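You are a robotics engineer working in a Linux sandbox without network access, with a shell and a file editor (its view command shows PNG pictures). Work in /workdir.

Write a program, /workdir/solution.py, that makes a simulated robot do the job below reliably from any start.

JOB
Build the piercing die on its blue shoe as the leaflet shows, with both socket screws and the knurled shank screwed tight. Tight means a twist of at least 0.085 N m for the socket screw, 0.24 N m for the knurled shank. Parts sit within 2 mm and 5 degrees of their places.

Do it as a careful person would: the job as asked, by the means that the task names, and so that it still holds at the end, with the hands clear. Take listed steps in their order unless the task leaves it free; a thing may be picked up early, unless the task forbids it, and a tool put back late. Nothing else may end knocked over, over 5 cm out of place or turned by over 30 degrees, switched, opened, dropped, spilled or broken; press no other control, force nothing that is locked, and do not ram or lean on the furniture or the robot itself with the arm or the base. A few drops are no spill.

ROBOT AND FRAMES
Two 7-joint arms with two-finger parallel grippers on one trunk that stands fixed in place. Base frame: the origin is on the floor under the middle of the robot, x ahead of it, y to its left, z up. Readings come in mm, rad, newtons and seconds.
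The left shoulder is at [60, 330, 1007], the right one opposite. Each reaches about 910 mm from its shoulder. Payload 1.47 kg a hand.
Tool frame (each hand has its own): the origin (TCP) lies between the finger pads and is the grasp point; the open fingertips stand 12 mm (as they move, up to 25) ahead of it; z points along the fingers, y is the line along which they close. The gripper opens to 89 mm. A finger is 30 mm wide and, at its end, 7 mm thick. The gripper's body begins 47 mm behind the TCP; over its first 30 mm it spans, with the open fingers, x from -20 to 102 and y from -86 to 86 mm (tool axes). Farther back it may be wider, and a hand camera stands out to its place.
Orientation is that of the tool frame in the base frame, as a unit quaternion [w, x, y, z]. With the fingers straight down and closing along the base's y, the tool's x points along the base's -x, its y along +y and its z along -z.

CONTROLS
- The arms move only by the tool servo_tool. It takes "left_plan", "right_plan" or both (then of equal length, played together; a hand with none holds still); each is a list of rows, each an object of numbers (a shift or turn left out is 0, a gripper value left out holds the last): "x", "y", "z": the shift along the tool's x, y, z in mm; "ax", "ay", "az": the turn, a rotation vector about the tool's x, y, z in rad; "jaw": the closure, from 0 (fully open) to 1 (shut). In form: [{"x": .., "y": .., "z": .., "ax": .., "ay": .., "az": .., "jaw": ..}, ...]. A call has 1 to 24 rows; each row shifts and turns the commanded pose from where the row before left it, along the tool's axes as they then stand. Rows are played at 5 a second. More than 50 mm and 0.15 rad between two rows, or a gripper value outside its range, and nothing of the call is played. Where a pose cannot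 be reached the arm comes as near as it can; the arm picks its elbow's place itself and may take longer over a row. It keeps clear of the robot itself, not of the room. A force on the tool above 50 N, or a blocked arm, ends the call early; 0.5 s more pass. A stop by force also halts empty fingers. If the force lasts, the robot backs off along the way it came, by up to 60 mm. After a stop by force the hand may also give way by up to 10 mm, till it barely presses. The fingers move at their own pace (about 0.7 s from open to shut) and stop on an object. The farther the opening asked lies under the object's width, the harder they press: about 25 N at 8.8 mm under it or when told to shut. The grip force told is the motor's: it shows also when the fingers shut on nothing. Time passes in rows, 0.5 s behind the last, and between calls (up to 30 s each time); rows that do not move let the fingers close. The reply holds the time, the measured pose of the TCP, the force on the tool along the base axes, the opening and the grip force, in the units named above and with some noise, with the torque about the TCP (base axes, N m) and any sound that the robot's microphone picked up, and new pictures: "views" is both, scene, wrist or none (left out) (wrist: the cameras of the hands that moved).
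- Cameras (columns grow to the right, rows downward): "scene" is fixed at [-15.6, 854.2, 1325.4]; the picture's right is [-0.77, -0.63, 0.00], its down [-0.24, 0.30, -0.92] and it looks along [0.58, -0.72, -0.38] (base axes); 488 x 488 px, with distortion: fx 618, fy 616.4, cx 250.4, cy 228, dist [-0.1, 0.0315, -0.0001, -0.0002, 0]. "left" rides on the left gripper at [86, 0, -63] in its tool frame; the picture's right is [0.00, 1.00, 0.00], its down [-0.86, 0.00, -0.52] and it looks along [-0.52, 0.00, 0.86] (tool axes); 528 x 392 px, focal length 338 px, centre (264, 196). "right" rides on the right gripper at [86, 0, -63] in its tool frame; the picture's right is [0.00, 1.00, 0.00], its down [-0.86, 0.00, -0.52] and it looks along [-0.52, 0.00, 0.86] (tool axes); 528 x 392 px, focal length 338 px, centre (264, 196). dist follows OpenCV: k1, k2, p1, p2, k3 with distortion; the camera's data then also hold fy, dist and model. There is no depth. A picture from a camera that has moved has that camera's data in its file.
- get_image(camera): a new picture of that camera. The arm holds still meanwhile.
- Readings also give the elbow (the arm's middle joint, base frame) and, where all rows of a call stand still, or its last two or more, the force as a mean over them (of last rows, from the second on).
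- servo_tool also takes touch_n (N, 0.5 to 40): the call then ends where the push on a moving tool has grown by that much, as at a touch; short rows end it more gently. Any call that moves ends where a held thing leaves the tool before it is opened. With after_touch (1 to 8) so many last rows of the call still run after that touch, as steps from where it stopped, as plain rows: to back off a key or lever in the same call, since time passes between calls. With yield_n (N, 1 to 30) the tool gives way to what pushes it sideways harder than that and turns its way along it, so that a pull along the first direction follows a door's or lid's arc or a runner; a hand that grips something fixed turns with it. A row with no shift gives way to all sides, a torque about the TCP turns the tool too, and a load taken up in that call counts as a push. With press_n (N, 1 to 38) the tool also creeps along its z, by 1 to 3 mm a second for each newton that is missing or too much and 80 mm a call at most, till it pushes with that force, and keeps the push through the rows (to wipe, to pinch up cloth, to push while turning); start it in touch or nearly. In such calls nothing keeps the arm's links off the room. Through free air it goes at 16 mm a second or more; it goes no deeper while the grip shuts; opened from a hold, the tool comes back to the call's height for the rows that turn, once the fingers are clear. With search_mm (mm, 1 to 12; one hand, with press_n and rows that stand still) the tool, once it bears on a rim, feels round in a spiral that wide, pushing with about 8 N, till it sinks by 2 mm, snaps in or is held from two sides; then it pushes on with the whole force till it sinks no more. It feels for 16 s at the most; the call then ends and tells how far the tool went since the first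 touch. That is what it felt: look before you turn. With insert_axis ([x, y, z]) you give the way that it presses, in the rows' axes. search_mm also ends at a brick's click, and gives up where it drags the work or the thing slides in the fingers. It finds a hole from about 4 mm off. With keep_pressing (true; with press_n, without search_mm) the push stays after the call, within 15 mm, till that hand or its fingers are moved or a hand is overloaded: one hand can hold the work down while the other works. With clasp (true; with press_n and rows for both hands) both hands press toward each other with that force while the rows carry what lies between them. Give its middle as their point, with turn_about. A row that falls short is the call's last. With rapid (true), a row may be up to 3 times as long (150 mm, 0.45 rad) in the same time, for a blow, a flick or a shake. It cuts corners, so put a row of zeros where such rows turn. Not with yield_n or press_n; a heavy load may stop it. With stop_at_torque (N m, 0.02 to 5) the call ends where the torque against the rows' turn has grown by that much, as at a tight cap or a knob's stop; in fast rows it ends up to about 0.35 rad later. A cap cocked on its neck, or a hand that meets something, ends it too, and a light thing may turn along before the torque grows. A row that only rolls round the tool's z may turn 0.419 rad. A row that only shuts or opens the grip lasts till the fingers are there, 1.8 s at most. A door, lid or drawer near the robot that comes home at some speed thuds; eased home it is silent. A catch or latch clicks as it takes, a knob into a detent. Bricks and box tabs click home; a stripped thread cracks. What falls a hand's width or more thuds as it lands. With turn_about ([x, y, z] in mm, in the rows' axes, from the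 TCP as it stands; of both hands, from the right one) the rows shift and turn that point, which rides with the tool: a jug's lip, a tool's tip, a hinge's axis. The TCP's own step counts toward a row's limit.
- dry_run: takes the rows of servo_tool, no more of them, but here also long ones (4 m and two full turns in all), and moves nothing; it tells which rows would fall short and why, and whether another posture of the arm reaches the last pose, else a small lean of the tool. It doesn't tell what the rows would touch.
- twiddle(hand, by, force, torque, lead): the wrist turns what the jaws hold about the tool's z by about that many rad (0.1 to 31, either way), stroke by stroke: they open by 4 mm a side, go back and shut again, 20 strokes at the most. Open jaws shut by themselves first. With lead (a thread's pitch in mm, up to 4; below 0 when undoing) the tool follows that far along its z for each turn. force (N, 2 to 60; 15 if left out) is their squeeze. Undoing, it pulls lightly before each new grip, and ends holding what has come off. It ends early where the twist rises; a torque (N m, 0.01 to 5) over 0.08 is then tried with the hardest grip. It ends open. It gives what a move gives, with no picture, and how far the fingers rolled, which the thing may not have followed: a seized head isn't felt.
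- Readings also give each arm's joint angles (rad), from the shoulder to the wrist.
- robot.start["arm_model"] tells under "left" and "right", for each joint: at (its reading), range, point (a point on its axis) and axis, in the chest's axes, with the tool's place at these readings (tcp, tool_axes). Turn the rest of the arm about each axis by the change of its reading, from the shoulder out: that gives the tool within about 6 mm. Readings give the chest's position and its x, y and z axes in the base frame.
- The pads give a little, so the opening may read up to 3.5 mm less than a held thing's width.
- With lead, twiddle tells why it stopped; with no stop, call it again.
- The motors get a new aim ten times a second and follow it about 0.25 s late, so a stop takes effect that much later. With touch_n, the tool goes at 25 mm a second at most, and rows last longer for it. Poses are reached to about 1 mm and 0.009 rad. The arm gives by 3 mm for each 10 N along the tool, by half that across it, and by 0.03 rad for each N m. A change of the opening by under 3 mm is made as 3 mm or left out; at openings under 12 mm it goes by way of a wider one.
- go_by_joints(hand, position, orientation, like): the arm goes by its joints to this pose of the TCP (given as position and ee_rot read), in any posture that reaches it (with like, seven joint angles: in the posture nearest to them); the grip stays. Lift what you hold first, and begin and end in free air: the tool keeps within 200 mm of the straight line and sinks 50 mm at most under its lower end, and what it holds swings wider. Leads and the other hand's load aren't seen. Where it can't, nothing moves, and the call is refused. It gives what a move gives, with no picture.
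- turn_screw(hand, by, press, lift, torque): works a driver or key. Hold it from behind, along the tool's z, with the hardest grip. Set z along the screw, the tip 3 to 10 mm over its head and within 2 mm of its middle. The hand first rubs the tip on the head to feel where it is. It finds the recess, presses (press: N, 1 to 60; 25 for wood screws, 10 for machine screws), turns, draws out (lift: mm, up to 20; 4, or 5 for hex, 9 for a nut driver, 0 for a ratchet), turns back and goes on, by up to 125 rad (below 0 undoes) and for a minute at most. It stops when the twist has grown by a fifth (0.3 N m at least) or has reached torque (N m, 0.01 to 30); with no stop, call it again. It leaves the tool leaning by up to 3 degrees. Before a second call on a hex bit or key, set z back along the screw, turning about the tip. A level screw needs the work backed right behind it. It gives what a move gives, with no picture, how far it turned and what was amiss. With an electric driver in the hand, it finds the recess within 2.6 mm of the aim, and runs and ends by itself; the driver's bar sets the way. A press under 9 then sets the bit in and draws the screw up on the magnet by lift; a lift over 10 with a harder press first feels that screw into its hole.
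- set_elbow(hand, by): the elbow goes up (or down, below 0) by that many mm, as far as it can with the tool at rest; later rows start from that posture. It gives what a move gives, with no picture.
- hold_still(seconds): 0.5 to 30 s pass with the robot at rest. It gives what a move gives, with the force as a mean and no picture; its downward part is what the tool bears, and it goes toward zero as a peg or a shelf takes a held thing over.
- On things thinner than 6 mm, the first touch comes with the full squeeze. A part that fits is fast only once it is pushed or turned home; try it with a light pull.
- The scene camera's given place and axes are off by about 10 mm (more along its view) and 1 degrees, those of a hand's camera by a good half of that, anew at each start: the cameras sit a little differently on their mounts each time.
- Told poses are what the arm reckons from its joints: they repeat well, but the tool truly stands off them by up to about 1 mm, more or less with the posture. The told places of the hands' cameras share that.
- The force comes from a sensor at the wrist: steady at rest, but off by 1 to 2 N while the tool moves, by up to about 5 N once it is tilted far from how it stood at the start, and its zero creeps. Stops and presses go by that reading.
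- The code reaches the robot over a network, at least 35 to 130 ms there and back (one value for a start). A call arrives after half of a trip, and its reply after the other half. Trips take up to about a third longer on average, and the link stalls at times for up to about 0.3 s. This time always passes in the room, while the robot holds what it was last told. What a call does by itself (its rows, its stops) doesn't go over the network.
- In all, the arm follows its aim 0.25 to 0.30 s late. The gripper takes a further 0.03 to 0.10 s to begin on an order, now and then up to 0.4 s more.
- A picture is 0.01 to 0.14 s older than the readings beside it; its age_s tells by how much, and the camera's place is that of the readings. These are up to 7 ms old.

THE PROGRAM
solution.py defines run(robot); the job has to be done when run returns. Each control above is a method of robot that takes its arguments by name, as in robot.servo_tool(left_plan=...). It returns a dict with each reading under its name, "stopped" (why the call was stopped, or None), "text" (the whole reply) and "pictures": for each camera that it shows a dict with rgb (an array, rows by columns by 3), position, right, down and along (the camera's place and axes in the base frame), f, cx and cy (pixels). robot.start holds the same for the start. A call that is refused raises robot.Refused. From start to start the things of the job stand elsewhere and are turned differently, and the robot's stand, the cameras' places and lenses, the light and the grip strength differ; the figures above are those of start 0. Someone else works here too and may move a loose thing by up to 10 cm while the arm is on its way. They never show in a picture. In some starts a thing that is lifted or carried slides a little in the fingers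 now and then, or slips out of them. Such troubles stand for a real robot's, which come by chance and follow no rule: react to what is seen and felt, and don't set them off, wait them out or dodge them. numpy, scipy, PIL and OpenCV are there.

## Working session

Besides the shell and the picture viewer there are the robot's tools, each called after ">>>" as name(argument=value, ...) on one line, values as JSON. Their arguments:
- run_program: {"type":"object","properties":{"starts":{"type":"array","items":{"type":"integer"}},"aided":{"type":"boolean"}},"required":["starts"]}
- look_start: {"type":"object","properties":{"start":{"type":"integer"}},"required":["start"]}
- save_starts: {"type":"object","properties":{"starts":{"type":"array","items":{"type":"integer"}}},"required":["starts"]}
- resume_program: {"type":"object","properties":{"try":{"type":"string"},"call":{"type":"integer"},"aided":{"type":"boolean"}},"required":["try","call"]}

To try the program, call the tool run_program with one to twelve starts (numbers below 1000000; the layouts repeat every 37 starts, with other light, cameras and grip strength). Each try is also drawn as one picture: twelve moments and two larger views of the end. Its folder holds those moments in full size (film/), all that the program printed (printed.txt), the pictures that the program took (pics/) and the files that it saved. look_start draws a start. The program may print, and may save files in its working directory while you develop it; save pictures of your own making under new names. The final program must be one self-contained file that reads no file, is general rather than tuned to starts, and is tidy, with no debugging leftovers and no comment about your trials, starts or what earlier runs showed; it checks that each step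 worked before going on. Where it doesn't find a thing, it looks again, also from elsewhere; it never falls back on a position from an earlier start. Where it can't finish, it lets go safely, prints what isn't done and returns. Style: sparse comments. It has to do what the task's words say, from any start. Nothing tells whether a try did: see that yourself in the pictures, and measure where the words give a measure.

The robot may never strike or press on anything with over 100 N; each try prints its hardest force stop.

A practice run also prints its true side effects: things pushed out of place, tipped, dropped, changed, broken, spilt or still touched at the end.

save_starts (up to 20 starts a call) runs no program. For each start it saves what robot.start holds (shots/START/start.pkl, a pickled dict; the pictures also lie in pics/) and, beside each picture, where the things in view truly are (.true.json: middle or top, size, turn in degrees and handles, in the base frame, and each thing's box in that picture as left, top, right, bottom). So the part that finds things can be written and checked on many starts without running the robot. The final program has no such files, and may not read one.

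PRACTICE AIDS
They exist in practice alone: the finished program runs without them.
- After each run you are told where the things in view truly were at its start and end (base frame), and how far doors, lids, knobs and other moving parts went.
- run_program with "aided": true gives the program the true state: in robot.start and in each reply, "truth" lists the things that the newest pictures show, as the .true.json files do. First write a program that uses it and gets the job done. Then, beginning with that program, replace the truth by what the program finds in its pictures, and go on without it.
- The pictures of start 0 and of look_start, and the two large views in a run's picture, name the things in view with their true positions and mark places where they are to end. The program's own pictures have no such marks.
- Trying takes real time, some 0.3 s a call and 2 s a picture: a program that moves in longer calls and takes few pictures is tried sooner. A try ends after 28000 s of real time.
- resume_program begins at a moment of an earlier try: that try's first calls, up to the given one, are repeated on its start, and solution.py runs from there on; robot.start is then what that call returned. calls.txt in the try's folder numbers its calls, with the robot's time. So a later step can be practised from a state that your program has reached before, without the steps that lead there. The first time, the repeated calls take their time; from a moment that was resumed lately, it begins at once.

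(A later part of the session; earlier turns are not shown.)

```bash
cd /workdir/dev; cat src/50_job.py
```

```text
# ---------------------------------------------------------------- taking and putting

class Grip:
    """How a kind of part is held: its width between the fingers; when it stands, how deep they go below its top
    and the tilts to choose from; when it lies, how far from its top they meet it."""

    def __init__(self, width, depth, tilts, lying=None):
        self.width, self.depth, self.tilts, self.lying = width, depth, tilts, lying


GRIPS = {
    "dowel": Grip(8, 21, (25, 32, 40), 6),
    "die block": Grip(48, 12.5, (10, 18, 25, 32)),
    "bush": Grip(16, 8, (8, 14, 20, 28), 2),
    "stripper": Grip(48, 10, (10, 18, 25, 32)),
    "screw": Grip(10, 10, (12, 20, 28, 35), 4),
    "pillar": Grip(18, 40, (25, 32, 40), 42),
    "spring": Grip(26.5, 26, (40, 32, 25), 18),
    "punch plate": Grip(46, 8.7, (26, 32)),
    "punch": Grip(14, 9, (12, 20, 28, 35), 3),
    "backing plate": Grip(46, 6.8, (20, 26, 14)),
    "shank": Grip(25, 26, (25, 32), 12),
    "rest": Grip(12, 7.5, (35, 45, 55, 25)),
}
# Parts held by a small head swivel under a firm push, so they are dabbed in: this far below their entry.
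DAB_DEPTHS = {"screw": 5, "punch": 10}


def grasp_from_top(shape, width, tilt, depth, cross=None):
    """The tool's pose in a part's frame: the axis leaves the fingertips `cross` off their middle,
    and they end `depth` below the top."""
    R, tip = pointing(0, tilt), fingertip(width)
    p = -R @ [-min(9.0, tilt / 2) if cross is None else cross, 0, tip]
    p[2] = shape.height - depth - (R @ [-12.5, 0, tip - 2.5])[2] + 2.5
    return p, R


def grasp_from_side(shape, width, tilt, beyond, below_top):
    """The tool's pose in a part's frame: the fingertips reach `beyond` the axis and meet it `below_top`."""
    R, tip = pointing(0, tilt), fingertip(width)
    p = np.array([beyond - 2.5 - 12.5 * abs(R[0, 0]) - (tip - 2.5) * R[0, 2], 0, 0])
    heights = np.arange(-60, 60, 0.25)
    axis = (heights[:, None] * UP - p) @ R
    p[2] = shape.height - below_top - heights[(abs(axis[:, 0]) < 15) & (axis[:, 2] < tip) & (axis[:, 2] > -15)].mean()
    return p, R


def grasps(part, askew=False):
    """Yields a cost, the tool's pose in the part's frame, and the part turned in each way that looks the same.

    Fingers that meet a lying part askew turn it as they shut; it is then given as it will lie.
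    """
    grip = GRIPS[part.kind]
    if not part.lying:
        turned = [part.moved(R=part.R @ spin(k)) for k in range(0, 360, 180 if part.shape.slabs else 15)]
        aside = [0, part.shape.slabs[-1][4] if part.shape.slabs else 0, 0]
        for (k, tilt), (cost, share) in product(enumerate(grip.tilts), ((0, 1), (9, 0.65))):
            p, R = grasp_from_top(part.shape, grip.width, tilt, share * grip.depth)
            yield 0.7 * k + cost, (p + aside, R), turned
        return
    ends = [part, part.flipped()] if part.kind in REVERSIBLE else [part]
    ends = [end.moved(R=aligned(end.axis, -UP)) for end in ends]
    half, tilts = grip.width / 2, (36, 30, 55, 62, 45, 75, 90) + (105, 125, 144) * (len(ends) == 1)
    spots = [(0, half + 4, grip.lying), (1, half - 0.9, grip.lying), (9, half - 0.9, 1.5 * grip.lying + 3)]
    if part.kind in DAB_DEPTHS:
        spots += [(cost, part.shape.body[0], k * part.shape.height) for cost, k in ((3, 0.62), (6, 0.85))]
    if askew:
        spots = [(0, part.shape.body[0] - 0.4, 0.55 * part.shape.height)]
    for tilt, (cost, beyond, below_top), roll in product(tilts, spots, (0, 180)):
        p, R = grasp_from_side(part.shape, grip.width, tilt, min(beyond, 12), below_top)
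        for angle in (-45, -30, -15, 15, 30, 45) if askew else (0,):
            turn = spin(angle)
            yield (cost + abs(angle) / 8, (p, R @ spin(roll)),
                   [end.moved(end.middle + turn @ (end.p - end.middle), turn @ end.R) for end in ends])


def least_opening(part, turned):
    return GRIPS[part.kind].width + 6 + 22 * np.linalg.norm(np.cross(part.axis, turned.axis))


def tip_pose(point, R):
    """The pose at which the lower corner of the shut fingertips rests on a point."""
    return point + UP * 2.5 - R @ [-12.5, 0, fingertip(0) - 2.5], R


def spiral(k, heading):
    """The k-th of a series of level shifts that fill a growing disc evenly; the first goes against the heading."""
    return spin(heading + 42.5 + 137.5 * k) @ [0.8 * math.sqrt(k), 0, 0]


def footholds(part):
    """Yields ways to set the fingertips on top of a part: a cost, the tool's pose and the opening."""
    shape, spots, tilts = part.shape, [(0, part.top)], (8, 18, 28, 38, 50)
    if shape.slabs:
        length, width, _, top, _ = shape.slabs[0]
        spots = [(6 * math.hypot(u, v), part.at(u * length, v * width, top))
                 for u, v in product((0, -0.2, 0.2, -0.4, 0.4), (0, -0.25, 0.25))]
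    elif part.lying:
        radius, z0, z1 = shape.body
        spots, crest = [], radius * unit(UP - part.axis[2] * part.axis)
        for u in (0, -0.3, 0.3):
            centre = part.at(0, 0, z0 + (0.5 + u) * (z1 - z0))
            spots.append((6 * abs(u) + 1, centre + crest))
            # Fingers that straddle the part keep it from rolling.
            for aside, tilt, roll in product((0, 180), tilts, (0, -0.2, 0.2, -0.38, 0.38)):
                p, R = tip_pose(0.75 * crest, pointing(bearing(part.axis) + aside, tilt))
                turn = rot(roll * part.axis)
                yield 6 * abs(u) + 4 * abs(roll), (centre + turn @ p, turn @ R), 1.3 * radius
    for (cost, spot), heading, tilt in product(spots, range(-120, 121, 15), tilts):
        askew = abs(wrap(heading - bearing(part.axis), 180)) * part.lying
        yield cost + (askew / 30) ** 2, tip_pose(spot, pointing(heading, tilt)), 0


def brink(part, x):
    """The cost of leaving a part at that x, if it could roll off the front of the bench."""
    return np.maximum(FRONT + 170 - x, 0) * (not part.shape.slabs)


class Place:
    """Where a part is to go. It may be turned by any of `turns`, first meets something `entry` above its place,
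    and may be let go up to `drop` above it, so that the fingers keep off the surface at height `floor`.
    `cost` tells how awkward it is to take it from there."""

    def __init__(self, part, turns, floor, entry, drop, cost=0.0):
        self.part, self.turns, self.floor, self.entry, self.drop, self.cost = part, turns, floor, entry, drop, cost


class Hands(Bench):
    def merit(self, arm, p, R, width, points):
        """Rates a pose by its room and its spare reach, also at the height of travel."""
        reach = min(arm.spare_reach(p, R), arm.spare_reach([p[0], p[1], max(p[2] + 30, self.z + 175)], R) + 4)
        wrist = arm.wrist(p, R)[1]
        if (reach < 3 or abs(arm.roll(p, R)) > 150 or p[2] - hand_hang(R, width) < self.z + 0.3
                or min(p[1] * arm.sign, wrist[1] * arm.sign) < -270 or wrist[2] < self.z + 62
                or any(distance(p, q) < 6 and np.linalg.norm(rotvec(R.T @ S)) < 0.09 for q, S in self.vain)):
            return min(reach, 0) - 20
        room = arm.clearance(p, R, width, points)
        if room < 0.8:
            return max(room, -10) - 3
        return min(reach / 2, room - 0.5, 10) - abs(arm.roll(p, R)) / 120 + 1

    def seat(self, part):
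        built = [self.shoe, *self.built]
        floor = float(Relief([other for other in built if other.shape.slabs], self.z).height(part.p))
        entry = float(Relief(built, self.z).height(np.vstack([part.cloud(), part.p])).max() - part.p[2])
        return Place(part, range(0, 360, 180 if part.shape.slabs else 15), floor, entry, max(entry - 5, 1))

    def free_places(self, part):
        """Places on the bare bench at which a part can be taken anew."""
        relief = Relief(self.things(part), self.z)
        points = np.array([[x, y, self.z] for x in range(560, 780, 20) for y in range(-540, 460, 20)], float)
        for arm in self.arms:
            cost = (np.linalg.norm(points - part.p, axis=1) + np.linalg.norm(points - arm.shoulder, axis=1)) / 15
            cost += brink(part, points[:, 0]) / 5
            p = points[np.argmax(np.minimum(relief.room(points), 70 + part.shape.radius) - cost)]
            clouds = {k: Part(part.kind, p, spin(k)).cloud() for k in range(0, 360, 15)}
            turns = [k for k, cloud in clouds.items() if relief.room(cloud).min() > 8 and cloud[:, 0].min() > 500]
            if turns and (part.kind not in ("screw", "shank") or not part.lying):
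                yield Place(Part(part.kind, p), turns, self.z, 0, 12)
            for aside in () if part.shape.slabs else range(-180, 180, 36):
                axis = spin(arm.radial(p) + aside) @ [-1, 0, 0]
                lying = Part(part.kind, p - axis * part.shape.height / 2, aligned(axis, -UP))
                yield Place(lying.settled(self.z), (0,), self.z, 0, 10, 8 + max(abs(aside) - 36, 0) / 9)

    def taking(self, arm, part, grasp, turned, points):
        width = least_opening(part, turned[0])
        ways = [0, 40 * part.axis] if part.lean > 5 and not part.lying else [0]
        merits = [min(self.merit(arm, one.at(*grasp[0]) + way, one.R @ grasp[1], width, points) for way in ways)
                  for one in turned]
        return max(merits), turned[int(np.argmax(merits))]

    def ease(self, part, points, arms=None):
        """The merit of the best grasp of a part."""
        return max(self.taking(arm, part, grasp, turned, points)[0] - cost / 3
                   for arm in arms or self.arms for cost, grasp, turned in grasps(part))

    def putting(self, arm, held, place, points):
        """The merit and the tool's pose for putting a held part in its place, and how early it has to be let go."""
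        width, options = GRIPS[held.kind].width + 7, []
        for k in place.turns:
            R = spin(k) @ place.part.R @ held.R.T
            p = place.part.p - R @ held.p
            early = max(0.0, place.floor + 1.1 + hand_hang(R, width - 7) - p[2])
            merit = -30
            if early <= place.drop + 2.5 * bool(arm.held):
                merit = self.merit(arm, p + UP * early, R, width, points)
            if arm.held and np.linalg.norm(rotvec(arm.R.T @ R)) < 0.13:
                merit += 1.5
            options.append((merit - early / 8, p, R, early))
        return max(options, key=lambda option: option[0])

    def plan(self, part, places, askew=False):
        """The best way to take a part and put it in one of the places: arm, grasp, turned part and place."""
        points = self.cloud(part)
        best = (-np.inf, None)
        for cost, grasp, turned in grasps(part, askew):
            held = Part(part.kind, -grasp[1].T @ grasp[0], grasp[1].T)
            for arm in self.arms if best[0] < 14 - cost else ():
                take, one = self.taking(arm, part, grasp, turned, points)
                for place in places if take > 0 else ():
                    put = self.putting(arm, held, place, points)[0]
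                    merit = min(take, put) + 0.1 * (take + put) - cost - place.cost + 0.3 * (not arm.parked)
                    if put > -1 and merit > best[0] and arm.natural(one.at(*grasp[0]), one.R @ grasp[1]) is not None:
                        best = (merit, (arm, grasp, one, place), cost, round(take, 1), round(put, 1))
        log("plan", part.kind, *([best[1][0].side, round(math.degrees(math.acos(-best[1][1][1][2, 2]))), round(heading_of(best[1][2].R @ best[1][1][1])), *best[2:]] if best[1] else ["none"]))
        return best[1]

    def take(self, arm, part, grasp, turned, sure=False):
        """Looks at a part from close by and picks it up. Returns whether that worked."""
        grip, points = GRIPS[part.kind], self.cloud(part)
        clear, way_up = (grip.width + 4, UP) if part.lying else (grip.depth, part.axis)
        planned = p, R = turned.at(*grasp[0]), turned.R @ grasp[1]
        above, least = p + way_up * (clear + (40 if part.shape.slabs else 22)), least_opening(part, turned)
        wide = max(least + 16, 34)
        self.travel(arm, above, R, wide if arm.clearance(above, R, wide, points) > 2 else least, look=True)
        view, seen = arm.view(), part
        sigma = FLAT if part.shape.slabs else [0.3, 0.3, 0, 0, 0, 0.01] if part.lying else UPRIGHT
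        for reaches in ((9, 6, 4), (3, 2, 1.5, 1.5))[part.lying:]:
            seen = fit(seen, [view], sigma, reaches, self.things(part))
        log("seen", part.kind, seen.p - part.p, round(wrap(seen.yaw - part.yaw), 2), "score", round(seen.score, 2), view, seen)
        if seen.score < (0.15 if part.lying else 0.35):
            if not sure:
                return False
            seen = part
        seen = part.moved(seen.at(*(turned.p - part.p) @ part.R), seen.R @ part.R.T @ turned.R)
        p, R = seen.at(*grasp[0]), seen.R @ grasp[1]
        slack = 6 * (arm.clearance(p, R, least + 6, points) > 3)
        if arm.approach(p + way_up * (clear + 3), R, np.zeros(3), least + slack, tolerance=0.75 + slack / 8):
            arm.follow(([*(arm.p - way_up * (clear + 3))[:2], p[2]], arm.R), step=8, touch_n=7)
        if arm.p[2] < p[2] + 2:
            arm.go(0, {}, free=False)
            log("shut", arm.width, arm.read("grasp_force"), arm.read("ft_force"), arm.pose()[0] - p)
            if (2 * part.shape.body[0] if part.lying else grip.width) - 2.5 < arm.width < grip.width + 2.5:
                arm.hold(seen)
                arm.held.p[1], arm.held.R = -(grasp[1].T @ grasp[0])[1], grasp[1].T
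                self.forget(part)
                arm.go((arm.p + way_up * 24, arm.R), step=8, settle=0)
                return True
            if arm.width < 2:
                self.phantoms.append(part)
            arm.let_go(max(arm.width + 6, least + slack))
        log("vain", arm.pose()[0] - p)
        self.vain.append(planned)
        return False

    def escapes(self, part):
        """Shifts that take a part past its neighbours to where it is easier to grasp, the best first."""
        relief, points, cloud = Relief(self.things(part), self.z), self.cloud(part), part.cloud()
        options, lengthwise = [], bearing(part.axis) if part.lying else part.yaw
        for turn in range(0, 360, 30):
            shifts = np.arange(0, 170, 10)[:, None] * spin(lengthwise + turn)[:, 0]
            clouds = cloud + shifts[:, None]
            room = relief.room(clouds)
            bumps = ((relief.height(clouds) > cloud[:, 2] + 3) & (room < -2)).sum(1)
            for n in (2, 4, 6, 9, 12, 16):
                x = clouds[n, :, 0]
                if (bumps[:n + 1].max() > bumps[0] + 2 or x.min() < min(500, cloud[:, 0].min())
                        or x.max() > max(BACK, cloud[:, 0].max())):
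                    break
                there = part.moved(part.p + shifts[n])
                ease = self.ease(there.settled(self.z) if room[n].min() > 0 else there, points)
                far = min(distance(there.middle[:2], arm.shoulder[:2]) for arm in self.arms)
                cost = max(far - 680, 0) / 2 + n + 12 * (part.lying and turn % 180 > 0)
                cost += brink(part, there.middle[0] + min(shifts[n, 0], 0) / 2) / 2
< truncated lines 267-300 >
...  zero = arm.read("ft_force")[2]
        if not arm.follow((p - UP * 8, R), step=4, touch_n=4, free=False) and arm.p[2] < p[2] + 8:
            if self.slides_level(part):
                floor = Relief([other for other in self.things() if not other.shape.tubes], self.z).height(part.middle)
                low = floor + 1.5 + hand_hang(R, opening)
                start = np.array([*arm.p[:2], max(arm.p[2] - 2.5, low)])
                log("level", start - p, low - p[2])
                arm.follow((start, R), {}, (start + shift, R), step=8, free=False)
            else:
                arm.press(10 + zero, {}, {}, (arm.p + shift, arm.R), {}, step=8)
        log("slid", arm.pose()[0] - p, arm.read("ft_force"), zero, arm.width)
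        self.vain.append((p, R))
        self.slides.append((part.middle, unit(shift)))
        if opening:
            arm.let_go(2 * opening + 2)
        arm.rise(30, step=10)
        return part.middle + level(arm.p - p)

    def make_room(self, part):
        """Draws a rack a little away from a part that lies beside it, once at most. Returns whether it tried."""
        rack = min(self.racks.values(), key=lambda rack: distance(rack.p, part.p), default=None)
        if not rack or rack in self.shoved or not rack.contains(part.middle, 60) or part.middle[2] > self.z + 18:
            return False
        relief, cloud = Relief(self.things(rack, *self.riders(rack)), self.z), rack.cloud()
        shifts = [spin(k) @ [35, 0, 0] for k in range(0, 360, 15)]
        shifts = [shift for shift in shifts if shift @ (rack.p - part.middle) > 0
                  and relief.room(cloud + shift).min() > 2]
        shifts.sort(key=lambda shift: -np.linalg.norm(cloud + shift - part.middle, axis=1).min())
        if shifts:
            self.shoved.append(rack)
            self.shift(rack, rack.moved(rack.p + level(self.slide(rack, shifts) - rack.middle)))
            self.track(rack, self.look_round(rack.top))
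        return bool(shifts)

    def check_hold(self, arm, view, doubt):
        """Corrects the held part's pose for sliding in the fingers; in doubt, also for a long slide or a swivel."""
        p, R = arm.pose()
        axes = aligned(UP, np.cross(UP, R[:, 1]))
        load, pivot = arm.load(), p + R @ [-5, 0, 17]
        tips, shown, poses = load.kind != "bush", len(visible_edges(load, view)) + 1, []
        guesses = ([(0, angle) for angle in (-0.12, 0.12, -0.25, 0.25, -0.4, 0.4)] if load.kind in DAB_DEPTHS
                   else [(drop, 0) for drop in np.arange(5, GRIPS[load.kind].depth - 3, 5)])
        for drop, angle in [(0, 0)] + guesses * doubt:
            turn = rot(angle * axes[:, 1])
            seen = load.moved(pivot + turn @ (load.p - pivot) - drop * UP, turn @ load.R)
            for slide, reaches in ((5, (9, 6, 4, 3)), (1, (2, 1.5, 1.5))):
                seen = fit(seen, [view], [0.3 * tips, 0, slide, 0, 0.04 * tips, 0], reaches, axes=axes, pivot=pivot)
            poses.append((seen.score * min(1, len(visible_edges(seen, view)) / shown) - 0.2 * bool(poses), seen))
        seen = max(poses, key=lambda pose: pose[0])[1]
        log("inhand", axes.T @ (seen.p - load.p), np.degrees(rotvec(axes.T @ seen.R @ load.R.T @ axes))[1], round(seen.score, 2), view, seen)
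        if seen.score > 0.4:
            arm.hold(seen)

    def check_die(self, arm, view):
        """Moves the die to where this hand's camera sees it. Returns whether it is seen."""
        hidden = self.loose + ([arm.load()] if arm.held else [])
        for reaches in ((5, 3, 2, 1.5, 1.5), (16, 12, 8, 5, 3, 2, 1.5)):
            shoe = fit(self.shoe, [view], [2, 2, 0.3, 0, 0, 0.01], reaches, hidden, riders=self.built)
            log("die", shoe.p - self.shoe.p, round(shoe.yaw - self.shoe.yaw, 2), "score", round(shoe.score, 2), view, shoe)
            if shoe.score > (0.4 if distance(shoe.p, self.shoe.p) < 1.2 else 0.55):
                self.shift(self.shoe, shoe)
                return True
        return False

    def set_down(self, arm, place):
        """Puts the held part on the bare bench."""
        _, p, R, early = self.putting(arm, arm.held, place, self.cloud())
        self.travel(arm, p + UP * (early + 20), R)
        arm.follow((p + UP * (early or -3), R), step=5, touch_n=5, free=False)
        arm.let_go(arm.width + 12)
        arm.rise(40, step=15)

    def unload(self, arm):
        if arm.held:
            points, places = self.cloud(), list(self.free_places(arm.load()))
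            if not places:
                raise Trouble(f"there is no room to put the {arm.held.kind} down")
            merits = [self.putting(arm, arm.held, place, points)[0] - place.cost / 3 for place in places]
            self.set_down(arm, places[int(np.argmax(merits))])

    def hover(self, arm, place, doubt):
        """Carries the held part over its seat, and looks at both. Returns whether the die was seen."""
        _, p, R, _ = self.putting(arm, arm.held, place, self.cloud())
        hides_die = arm.held.shape.radius > 90
        aside = -55 * np.sign(R[0, 1]) * level(R[:, 1]) * hides_die
        self.travel(arm, p + aside + UP * (place.entry + 22), R, look=True)
        view = arm.view()
        self.check_hold(arm, view, doubt)
        return self.check_die(arm, view)

    def feel_in(self, arm, p, R):
        """Dabs the held part round the point p till its tip sinks in. Returns whether it did."""
        for k in range(18):
            if k:
                arm.rise(3, ([*(p + spiral(k, heading_of(R)))[:2], arm.p[2] + 3], R), step=3)
            done = arm.follow(([*arm.p[:2], p[2]], arm.R), step=0.8, touch_n=3.5, free=False, settle=0)
            log("dab", k, done, arm.load().p - self.aim.p, arm.read("ft_force"))
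            if done:
                return True
        return False

    def insert(self, arm, place, proud):
        """Lowers the held part into its seat, where it may stay `proud`, and lets go.

        Returns how far it was left to drop.
        """
        seat = place.part
        for search, doubt in ((4, False), (5, True), (7, True)):
            if not self.hover(arm, place, doubt):
                self.track(self.shoe, self.look_round(self.shoe.top))
                self.hover(arm, place, doubt)
            merit, p, R, early = self.putting(arm, arm.held, place, self.cloud())
            if merit < -5:
                raise Trouble(f"the {seat.kind} is held badly")
            if distance(p[:2], arm.p[:2]) > 20:
                arm.go((p + UP * (place.entry + 18), R), step=20)
            if not arm.approach(p + UP * (place.entry + 3), R, arm.held.p):
                # An early touch shows how far the part has slid down in the fingers.
                load = arm.load()
                log("early touch", load.p - seat.p, place.entry)
                arm.hold(load.moved([*load.p[:2], min(load.p[2], seat.p[2] + place.entry)]))
                arm.rise(15, step=10)
                continue
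            log("above", arm.load().p - seat.p, "entry", round(place.entry, 1), "early", round(early, 1), "merit", round(merit, 1))
            if seat.kind in DAB_DEPTHS and not self.feel_in(arm, p + UP * (place.entry - DAB_DEPTHS[seat.kind]), R):
                arm.rise(15, step=10)
                continue
            arm.follow(([*arm.p[:2], p[2] + (early if early > 1 else -3)], arm.R), step=6, touch_n=9, free=False)
            log("down", arm.load().p - seat.p, arm.read("ft_force"))
            due = max(early, proud)
            if arm.load().p[2] - seat.p[2] > min(due + 2.5, place.entry - 1):
                arm.press(14, {}, {}, search_mm=search)
                log("search", arm.load().p - seat.p, arm.read("ft_force"))
            left = arm.load().p[2] - seat.p[2]
            if left < due + min(4.5, 0.42 * (place.entry - due)) and distance(arm.load().p[:2], seat.p[:2]) < 9:
                arm.let_go(arm.width + 7)
                return left
            arm.rise(place.entry + 8 - left, step=10)
        raise Trouble(f"the {seat.kind} does not go in")

    def reach_over(self, part):
        """Brings the shut fingertips of a hand that has room there over a part. Returns that arm."""
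        points = self.cloud()
        options = [(arm, *tip_pose(part.top, pointing(heading, tilt)))
                   for arm, tilt, heading in product(self.arms, (12, 22, 32), range(-60, 61, 20))]
        arm, p, R = max(options, key=lambda option: self.merit(*option, 0, points))
        self.travel(arm, p + UP * 25, R, 0)
        return arm

    def press_home(self, arm, seat, above, wiggle):
        """Pushes a part down with the shut fingertips. Returns how far its top then stands proud."""
        p, R = tip_pose(seat.top, pointing(heading_of(arm.R), max(12.0, math.degrees(math.acos(-arm.R[2, 2])))))
        arm.go((np.array([*arm.p[:2], p[2] + above + 5]), arm.R), 0, (p + UP * (above + 5), R), {}, step=15)
        arm.follow((arm.p - UP * (above + 10), arm.R), step=4, touch_n=7, free=False)
        log("pressed", arm.pose()[0] - p, arm.read("ft_force"))
        if wiggle and arm.pose()[0][2] > p[2] + 1.2:
            arm.press(20, {}, {}, search_mm=wiggle)
            log("wiggled", arm.pose()[0] - p, arm.read("ft_force"))
        return arm.pose()[0][2] - p[2]

    def straighten(self, arm, stuck, proud):
        """Pinches a part that is stuck askew from two sides, each time lifting it a little and letting it drop."""
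        width = GRIPS[stuck.kind].width
        grasp = grasp_from_top(stuck.shape, width, 10, min(proud - 1, 6), -7)
        half = min(self.stroke_range(arm, stuck, grasp, self.cloud()), 45)
        arm.rise(12, width + 7, step=15, settle=0)
        for aside in (half, -half):
            p, R = self.stroke(arm, stuck, grasp, aside, aside)[0]
            self.move(arm, p + UP * 14, R)
            arm.follow((p, R), step=4, touch_n=7)
            arm.follow(0, {}, (arm.p + UP * 1.5, arm.R), {}, free=False)
            log("pinched", arm.width, arm.pose()[0] - p, arm.read("ft_force"))
            gone = arm.stopped_by("left the tool") or arm.width < width / 2
            arm.let_go(width + 7)
            arm.rise(10, free=False, settle=0)
            if gone:
                return

    def drive_home(self, arm, seat, above):
        for k, wiggle in enumerate((0, 0, 0, 4, 0, 0, 0, 5, 0, 0, 5)):
            proud = self.press_home(arm, seat, above, wiggle or 2 * (seat.kind != "punch"))
            if proud < 2:
                return
            if proud > 3 and not seat.shape.slabs:
                self.straighten(arm, seat.moved(seat.p + UP * proud + 0.7 * spiral(k, heading_of(arm.R))), proud)
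            above = proud + 2
        raise Trouble(f"the {seat.kind} does not go home")

    def check_seated(self, arm, seat, proud):
        """Backs away and looks whether a part stands in its seat."""
        arm.rise(max(seat.top[2] + proud + 18 + hand_hang(arm.R, arm.width) - arm.p[2], 5), step=15, settle=0)
        arm.go(max(GRIPS[seat.kind].width + 22, 44), look=True)
        view = arm.view()
        log("sits", truth(seat.kind), view, seat)
        if not is_seated(seat, [view], self.mat, self.things()):
            raise Trouble(f"the {seat.kind} is not in its seat")

    @staticmethod
    def stroke(arm, part, grasp, first, last, step=7.5, lift=0.0):
        """Poses on an arc round a part, between two angles from the radial (degrees)."""
        angles = arm.radial(part.p) + np.linspace(first, last, int(abs(last - first) / step) + 2)
        return [(part.p + spin(angle) @ grasp[0] + UP * lift, spin(angle) @ grasp[1]) for angle in angles]

    def stroke_range(self, arm, part, grasp, points):
        """How far to either side of the radial a hand can swing round a part, in degrees."""
        half = 0
        while half < 90 and all(arm.spare_reach(p + UP * 40, R) > 3
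                                and arm.clearance(p, R, GRIPS[part.kind].width + 7, points) > 1
                                for p, R in self.stroke(arm, part, grasp, -half - 7.5, half + 7.5, 360)):
            half += 7.5
        return half

    def tighten(self, part, thread):
        """Screws a part down with the fingers until the torque stops two strokes in a row early;
        a last, firm stroke follows."""
        width, points = GRIPS[part.kind].width, self.cloud(part)
        options = [(self.stroke_range(arm, part, grasp, points), arm, grasp) for arm in self.arms for grasp in
                   (grasp_from_top(part.shape, width, tilt, thread.depth, -0.6 * tilt) for tilt in thread.tilts)]
        half, arm, grasp = max(options, key=lambda option: option[0])
        log("strokes", arm.side, half, round(math.degrees(math.acos(-grasp[1][2, 2]))))
        if half < 15:
            raise Trouble(f"there is no room to turn the {part.kind}")

        def arc(*angles, **options):
            return self.stroke(arm, part, grasp, *angles, **options)

        self.travel(arm, *arc(0, 0, lift=thread.depth + 26)[0], width + 24, look=True)
        self.check_die(arm, arm.view())
        arm.go(width + 8, *arc(0, half, lift=thread.depth + 16), settle=0)
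        if not arm.follow(arc(half, half)[0], step=8, touch_n=7):
            raise Trouble(f"the fingers met something beside the {part.kind}")
        stops, slow = 0, part.turns > 0
        for _ in range(int(9 * 180 / half) + 4):
            # Weak fingers slide round a tight head before they reach the full torque.
            torque = thread.torque if part.turns < thread.turns + 1.2 else thread.least
            arm.follow(0, *arc(half, -half, 7.6 if slow else 15)[1:], free=False, settle=0, stop_at_torque=torque,
                       **({} if slow else {"rapid": True}))
            at = wrap(heading_of(arm.R) - arm.radial(part.p))
            log("stroke", arm.width, arm.read("ft_force"), round(half - at), round(part.turns, 1), torque, arm.stopped_by("torque grew"), truth(part.kind))
            if not arm.stopped_by("left the tool") and abs(arm.width - width) > 2.5:
                arm.let_go(width + 8)
                raise Trouble(f"the {part.kind} is not between the fingers")
            stopped = arm.stopped_by("torque grew")
            # The fingers may slide over a flat of the head before they catch on a corner.
            stops = stops + 1 if stopped and slow and half - at < 62 else 0
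            slow = slow or stopped
            part.turns += (half - at) / 360 * (not stops)
            if stops == 2:
                arm.follow(*arc(at, max(at - 65, -half), 5)[1:], free=False, settle=0, stop_at_torque=thread.most)
                log("firm", arm.stopped_by("torque grew"), round(at - wrap(heading_of(arm.R) - arm.radial(part.p))), truth(part.kind))
                arm.let_go(width + 7)
                arm.rise(thread.depth + 15, step=15, settle=0)
                return
            arm.go(width + 7, {}, *arc(at, half, 20)[1:], rapid=True)
        raise Trouble(f"the {part.kind} does not get tight")
```

```bash
cd /workdir/dev; cat src/70_job.py; cat clean.py; cat build.sh; cat exp6.py
```

```text
# ---------------------------------------------------------------- the job

# The leaflet's steps: kind, and each seat as a place on the shoe and a height over its underside.
STEPS = [
    ("dowel", [(-46, -12, 6), (46, 12, 6)]),
    ("die block", [(0, 0, 22)]),
    ("bush", [(-19, 0, 22), (19, 0, 22)]),
    ("stripper", [(0, 0, 37)]),
    ("screw", [(-46, 12, 17), (46, -12, 17)]),
    ("pillar", [(-85, 0, 6), (85, 0, 6)]),
    ("spring", [(-85, 0, 22), (85, 0, 22)]),
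    ("punch plate", [(0, 0, 72)]),
    ("punch", [(-19, 0, 44), (19, 0, 44)]),
    ("backing plate", [(0, 0, 82)]),
    ("shank", [(0, 0, 75)]),
]
# How proud a threaded part stands at first and how many turns it takes; the fingers' depth and tilts;
# the torque to aim for, the least that will do and the most to apply, in N m.
Thread = namedtuple("Thread", "proud turns depth tilts torque least most")
THREADS = {"screw": Thread(4.5, 4.1, 4.9, (10, 14), 0.125, 0.095, 0.19),
           "shank": Thread(7.5, 4.1, 22, (3, 7, 12), 0.32, 0.26, 0.37)}


class Job(Towing):
    def fetch(self, place):
        """Gets a part for the place into a hand; one that lies awkwardly is first moved elsewhere.

        Returns that arm, or None if the part has fallen into its place.
        """
        kind, misses, slid = place.part.kind, 0, False
        for _ in range(10):
            part = self.locate(kind)
            if distance(part.p, place.part.p) < 3 and part.lean < 3:
                self.forget(part)
                return None
            if kind in LONG_PLATES:
                part = self.bring_within_reach(kind)
            plan = misses < 3 and (self.plan(part, [place]) or self.plan(part, list(self.free_places(part)))
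                                   or part.lying and self.plan(part, list(self.free_places(part)), askew=True))
            if not plan:
                self.find_anew(part, part.middle if slid and self.make_room(part) else self.slide(part))
                misses, slid = 0, True
                continue
            arm, grasp, turned, goal = plan
            if not self.take(arm, part, grasp, turned, sure=misses > 0):
                misses = misses + 1 if distance(self.find_anew(part).middle, part.middle) < 4 else 0
            elif goal is place:
                return arm
            else:
                self.set_down(arm, goal)
        raise Trouble(f"the {kind} could not be taken")

    def install(self, seat):
        self.aim, self.vain, self.phantoms = seat, [], []
        proud = THREADS[seat.kind].proud if seat.kind in THREADS else 0.0
        place = self.seat(seat)
        for arm in self.arms:
            self.unload(arm)
        arm = self.fetch(place)
        may_stick = not proud and seat.kind != "spring"
        if arm:
            left = self.insert(arm, place, proud)
            if left > 2.5 and may_stick:
                self.drive_home(arm, seat, left)
            self.check_seated(arm, seat, proud)
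        elif may_stick:
            arm = self.reach_over(seat)
            arm.dropped = seat.moved()
            self.drive_home(arm, seat, 10)
        self.left.dropped = self.right.dropped = None
        self.built.append(seat)

    def fasten(self, part):
        """Tightens a part. If that fails, it may have missed its hole, so it is looked for and put in anew."""
        try:
            self.persist(self.tighten, part, THREADS[part.kind], attempts=2)
        except Trouble:
            self.built.remove(part)
            self.aim, self.phantoms, part.turns = part, [], 0.0
            self.search(part.kind, part.top)
            self.persist(self.install, part)
            self.persist(self.tighten, part, THREADS[part.kind], attempts=2)

    def persist(self, action, *arguments, attempts=5):
        for left in reversed(range(attempts)):
            try:
                return action(*arguments)
            except Trouble as trouble:
                log("TROUBLE", trouble)
                if not left:
                    raise
                print(f"Trying again: {trouble}.")

    def build(self):
        if not dev_load(self):
            self.persist(self.survey, attempts=2)
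            if dev(self): return
            # The backing plate's way out is barred once the die stands tall.
            self.persist(self.bring_within_reach, "backing plate", attempts=2)
            self.tidy_rests()
        for kind, seats in STEPS:
            if sum(p.kind == kind for p in self.built) == len(seats): continue
            for local in seats[sum(p.kind == kind for p in self.built):]:
                dev_save(self)
                self.persist(self.install, Part(kind, self.shoe.at(*local), self.shoe.R))
            # Drawing one screw down eases the other, so each is gone over again.
            for part in self.built[-len(seats):] * len(seats) if kind in THREADS else ():
                self.fasten(part)
            if kind in LONG_PLATES:
                self.tidy_rests()
            self.steps_done += 1

    def draw_back(self, arm):
        self.move(arm, [450, 190 * arm.sign, 1000], pointing(-25 * arm.sign, 35))

    def withdraw(self):
        for action, arm in product((self.unload, self.park, self.draw_back), self.arms):
            try:
                action(arm)
            except (Trouble, self.robot.Refused) as trouble:
                print(f"The {arm.side} hand is not clear: {trouble}.")


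def run(robot):
    job = Job(robot)
    try:
        job.build()
    except (Trouble, robot.Refused) as trouble:
        print(f"Stopped: {trouble}. Not done:", ", ".join(kind for kind, _ in STEPS[job.steps_done:]) + ".")
    job.withdraw()
    if job.astray:
        print("Not done: a plate's rest may be out of its place.")
"""Writes the final program: the sources without development lines."""
import glob,re,sys
s=''.join(open(f).read() for f in sorted(glob.glob('/workdir/dev/src/*.py')))
def sub(a,b):
    global s
    assert s.count(a)==1,(a,s.count(a)); s=s.replace(a,b)
sub('''        if not dev_load(self):
            self.persist(self.survey, attempts=2)
            if dev(self): return
            # The backing plate's way out is barred once the die stands tall.
            self.persist(self.bring_within_reach, "backing plate", attempts=2)
            self.tidy_rests()
''','''        self.persist(self.survey, attempts=2)
        # The backing plate's way out is barred once the die stands tall.
        self.persist(self.bring_within_reach, "backing plate", attempts=2)
        self.tidy_rests()
''')
sub('''            if sum(p.kind == kind for p in self.built) == len(seats): continue
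            for local in seats[sum(p.kind == kind for p in self.built):]:
                dev_save(self)
''','''            for local in seats:
''')
sub(', cost, round(take, 1), round(put, 1))',')')
sub('except self.robot.Refused as refusal:','except self.robot.Refused:')
sub('''                except Trouble as trouble:
                    log("TROUBLE", trouble)
''','''                except Trouble as trouble:
                    print(f"Left for later: {trouble}.")
''')
s=''.join(l for l in s.splitlines(True) if not re.match(r'\s*(for .*: )?log\(',l))
assert not re.search(r'\b(log\(|truth|dev_|dev\()',s.replace('np.log(',''))
open(sys.argv[1],'w').write(s)
#!/bin/bash
cd /workdir/dev; cat src/*.py $@ hooks.py > ../solution.py; python3 -m py_compile ../solution.py; rm -rf ../__pycache__
MODES = {}
SEED = 2
RESUME = None
def experiment(job):
    """lays small parts in awkward spots and fetches them again"""
    rnd = np.random.default_rng(_STATE["layout"] + SEED)
    job.persist(job.bring_within_reach, "backing plate", attempts=2); job.tidy_rests()
    def spot(kind):
        rack = job.racks["left" if kind == "dowel" else "right"]
        mode = rnd.choice(["channel", "round", "rack", "behind"], p=[0.4, 0.25, 0.25, 0.1] if kind == "punch" else [0.1, 0.35, 0.4, 0.15])
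        while True:
            if mode == "channel":
                q = np.array([rnd.uniform(680, 750), job.shoe.p[1] + np.sign(rack.p[1] - job.shoe.p[1]) * rnd.uniform(125, 150), job.z])
            elif mode == "behind":
                q = np.array([rnd.uniform(775, 810), rnd.uniform(-150, 50), job.z])
            else:
                q = rack.at(rnd.uniform(-100, 100), rnd.uniform(-80, 80), 11)
                if rack.contains(q, -10) != (mode == "rack") or mode == "round" and rack.contains(q, 10): continue
            return mode, q
    def drop(arm, kind):
        points, relief = job.cloud(), Relief(job.things(), job.z)
        for _ in range(6):
            mode, q = spot(kind)
            for k in range(400):
                axis = spin(rnd.uniform(0, 360)) @ rot([0, math.radians(rnd.uniform(30, 60)), 0]) @ UP
                part = Part(kind, q - axis * 12, aligned(axis, spin(rnd.uniform(0, 360))[:, 0]))
                c = part.cloud(); part.p[2] += (relief.height(c) - c[:, 2]).max() + 3 + k / 12
                R = part.R @ arm.held.R.T; p = part.p - R @ arm.held.p
                if part.middle[2] < job.z + 65 and R[2, 2] < -0.4 and abs(R[2, 1]) < 0.45 and abs(arm.roll(p, R)) < 90 and job.merit(arm, p, R, arm.width + 8, points) > 4 and arm.natural(p, R) is not None:
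                    job.travel(arm, p, R); arm.let_go(arm.width + 5); arm.rise(30)
                    log("DROP row", kind, mode, part.middle, k)
                    return True
    for kind, seats in STEPS:
        if kind in ("bush", "backing plate", "shank"): continue
        end = _STATE["t"] + {"dowel": 40, "screw": 300, "punch": 350}.get(kind, 0)
        for local in seats:
            dev_save(job)
            seat = Part(kind, job.shoe.at(*local), job.shoe.R)
            try:
                while _STATE["t"] < end:
                    job.aim, job.vain, job.phantoms = seat, [], []
                    for arm in job.arms: job.unload(arm)
                    arm = job.persist(job.fetch, job.seat(seat), attempts=2 if _STATE["t"] < end - 150 else 1)
                    log("FETCHED", kind, truth(kind))
                    if arm and not drop(arm, kind): break
                job.persist(job.install, seat, attempts=1 if kind in ("screw", "punch") else 3)
                log("INSTALLED", kind, truth(kind))
            except Trouble as t:
                log("TROUBLE SKIP", kind, t)
                for arm in job.arms: arm.dropped = None
                if kind in ("screw", "punch"): break
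        if kind in LONG_PLATES: job.tidy_rests()
```

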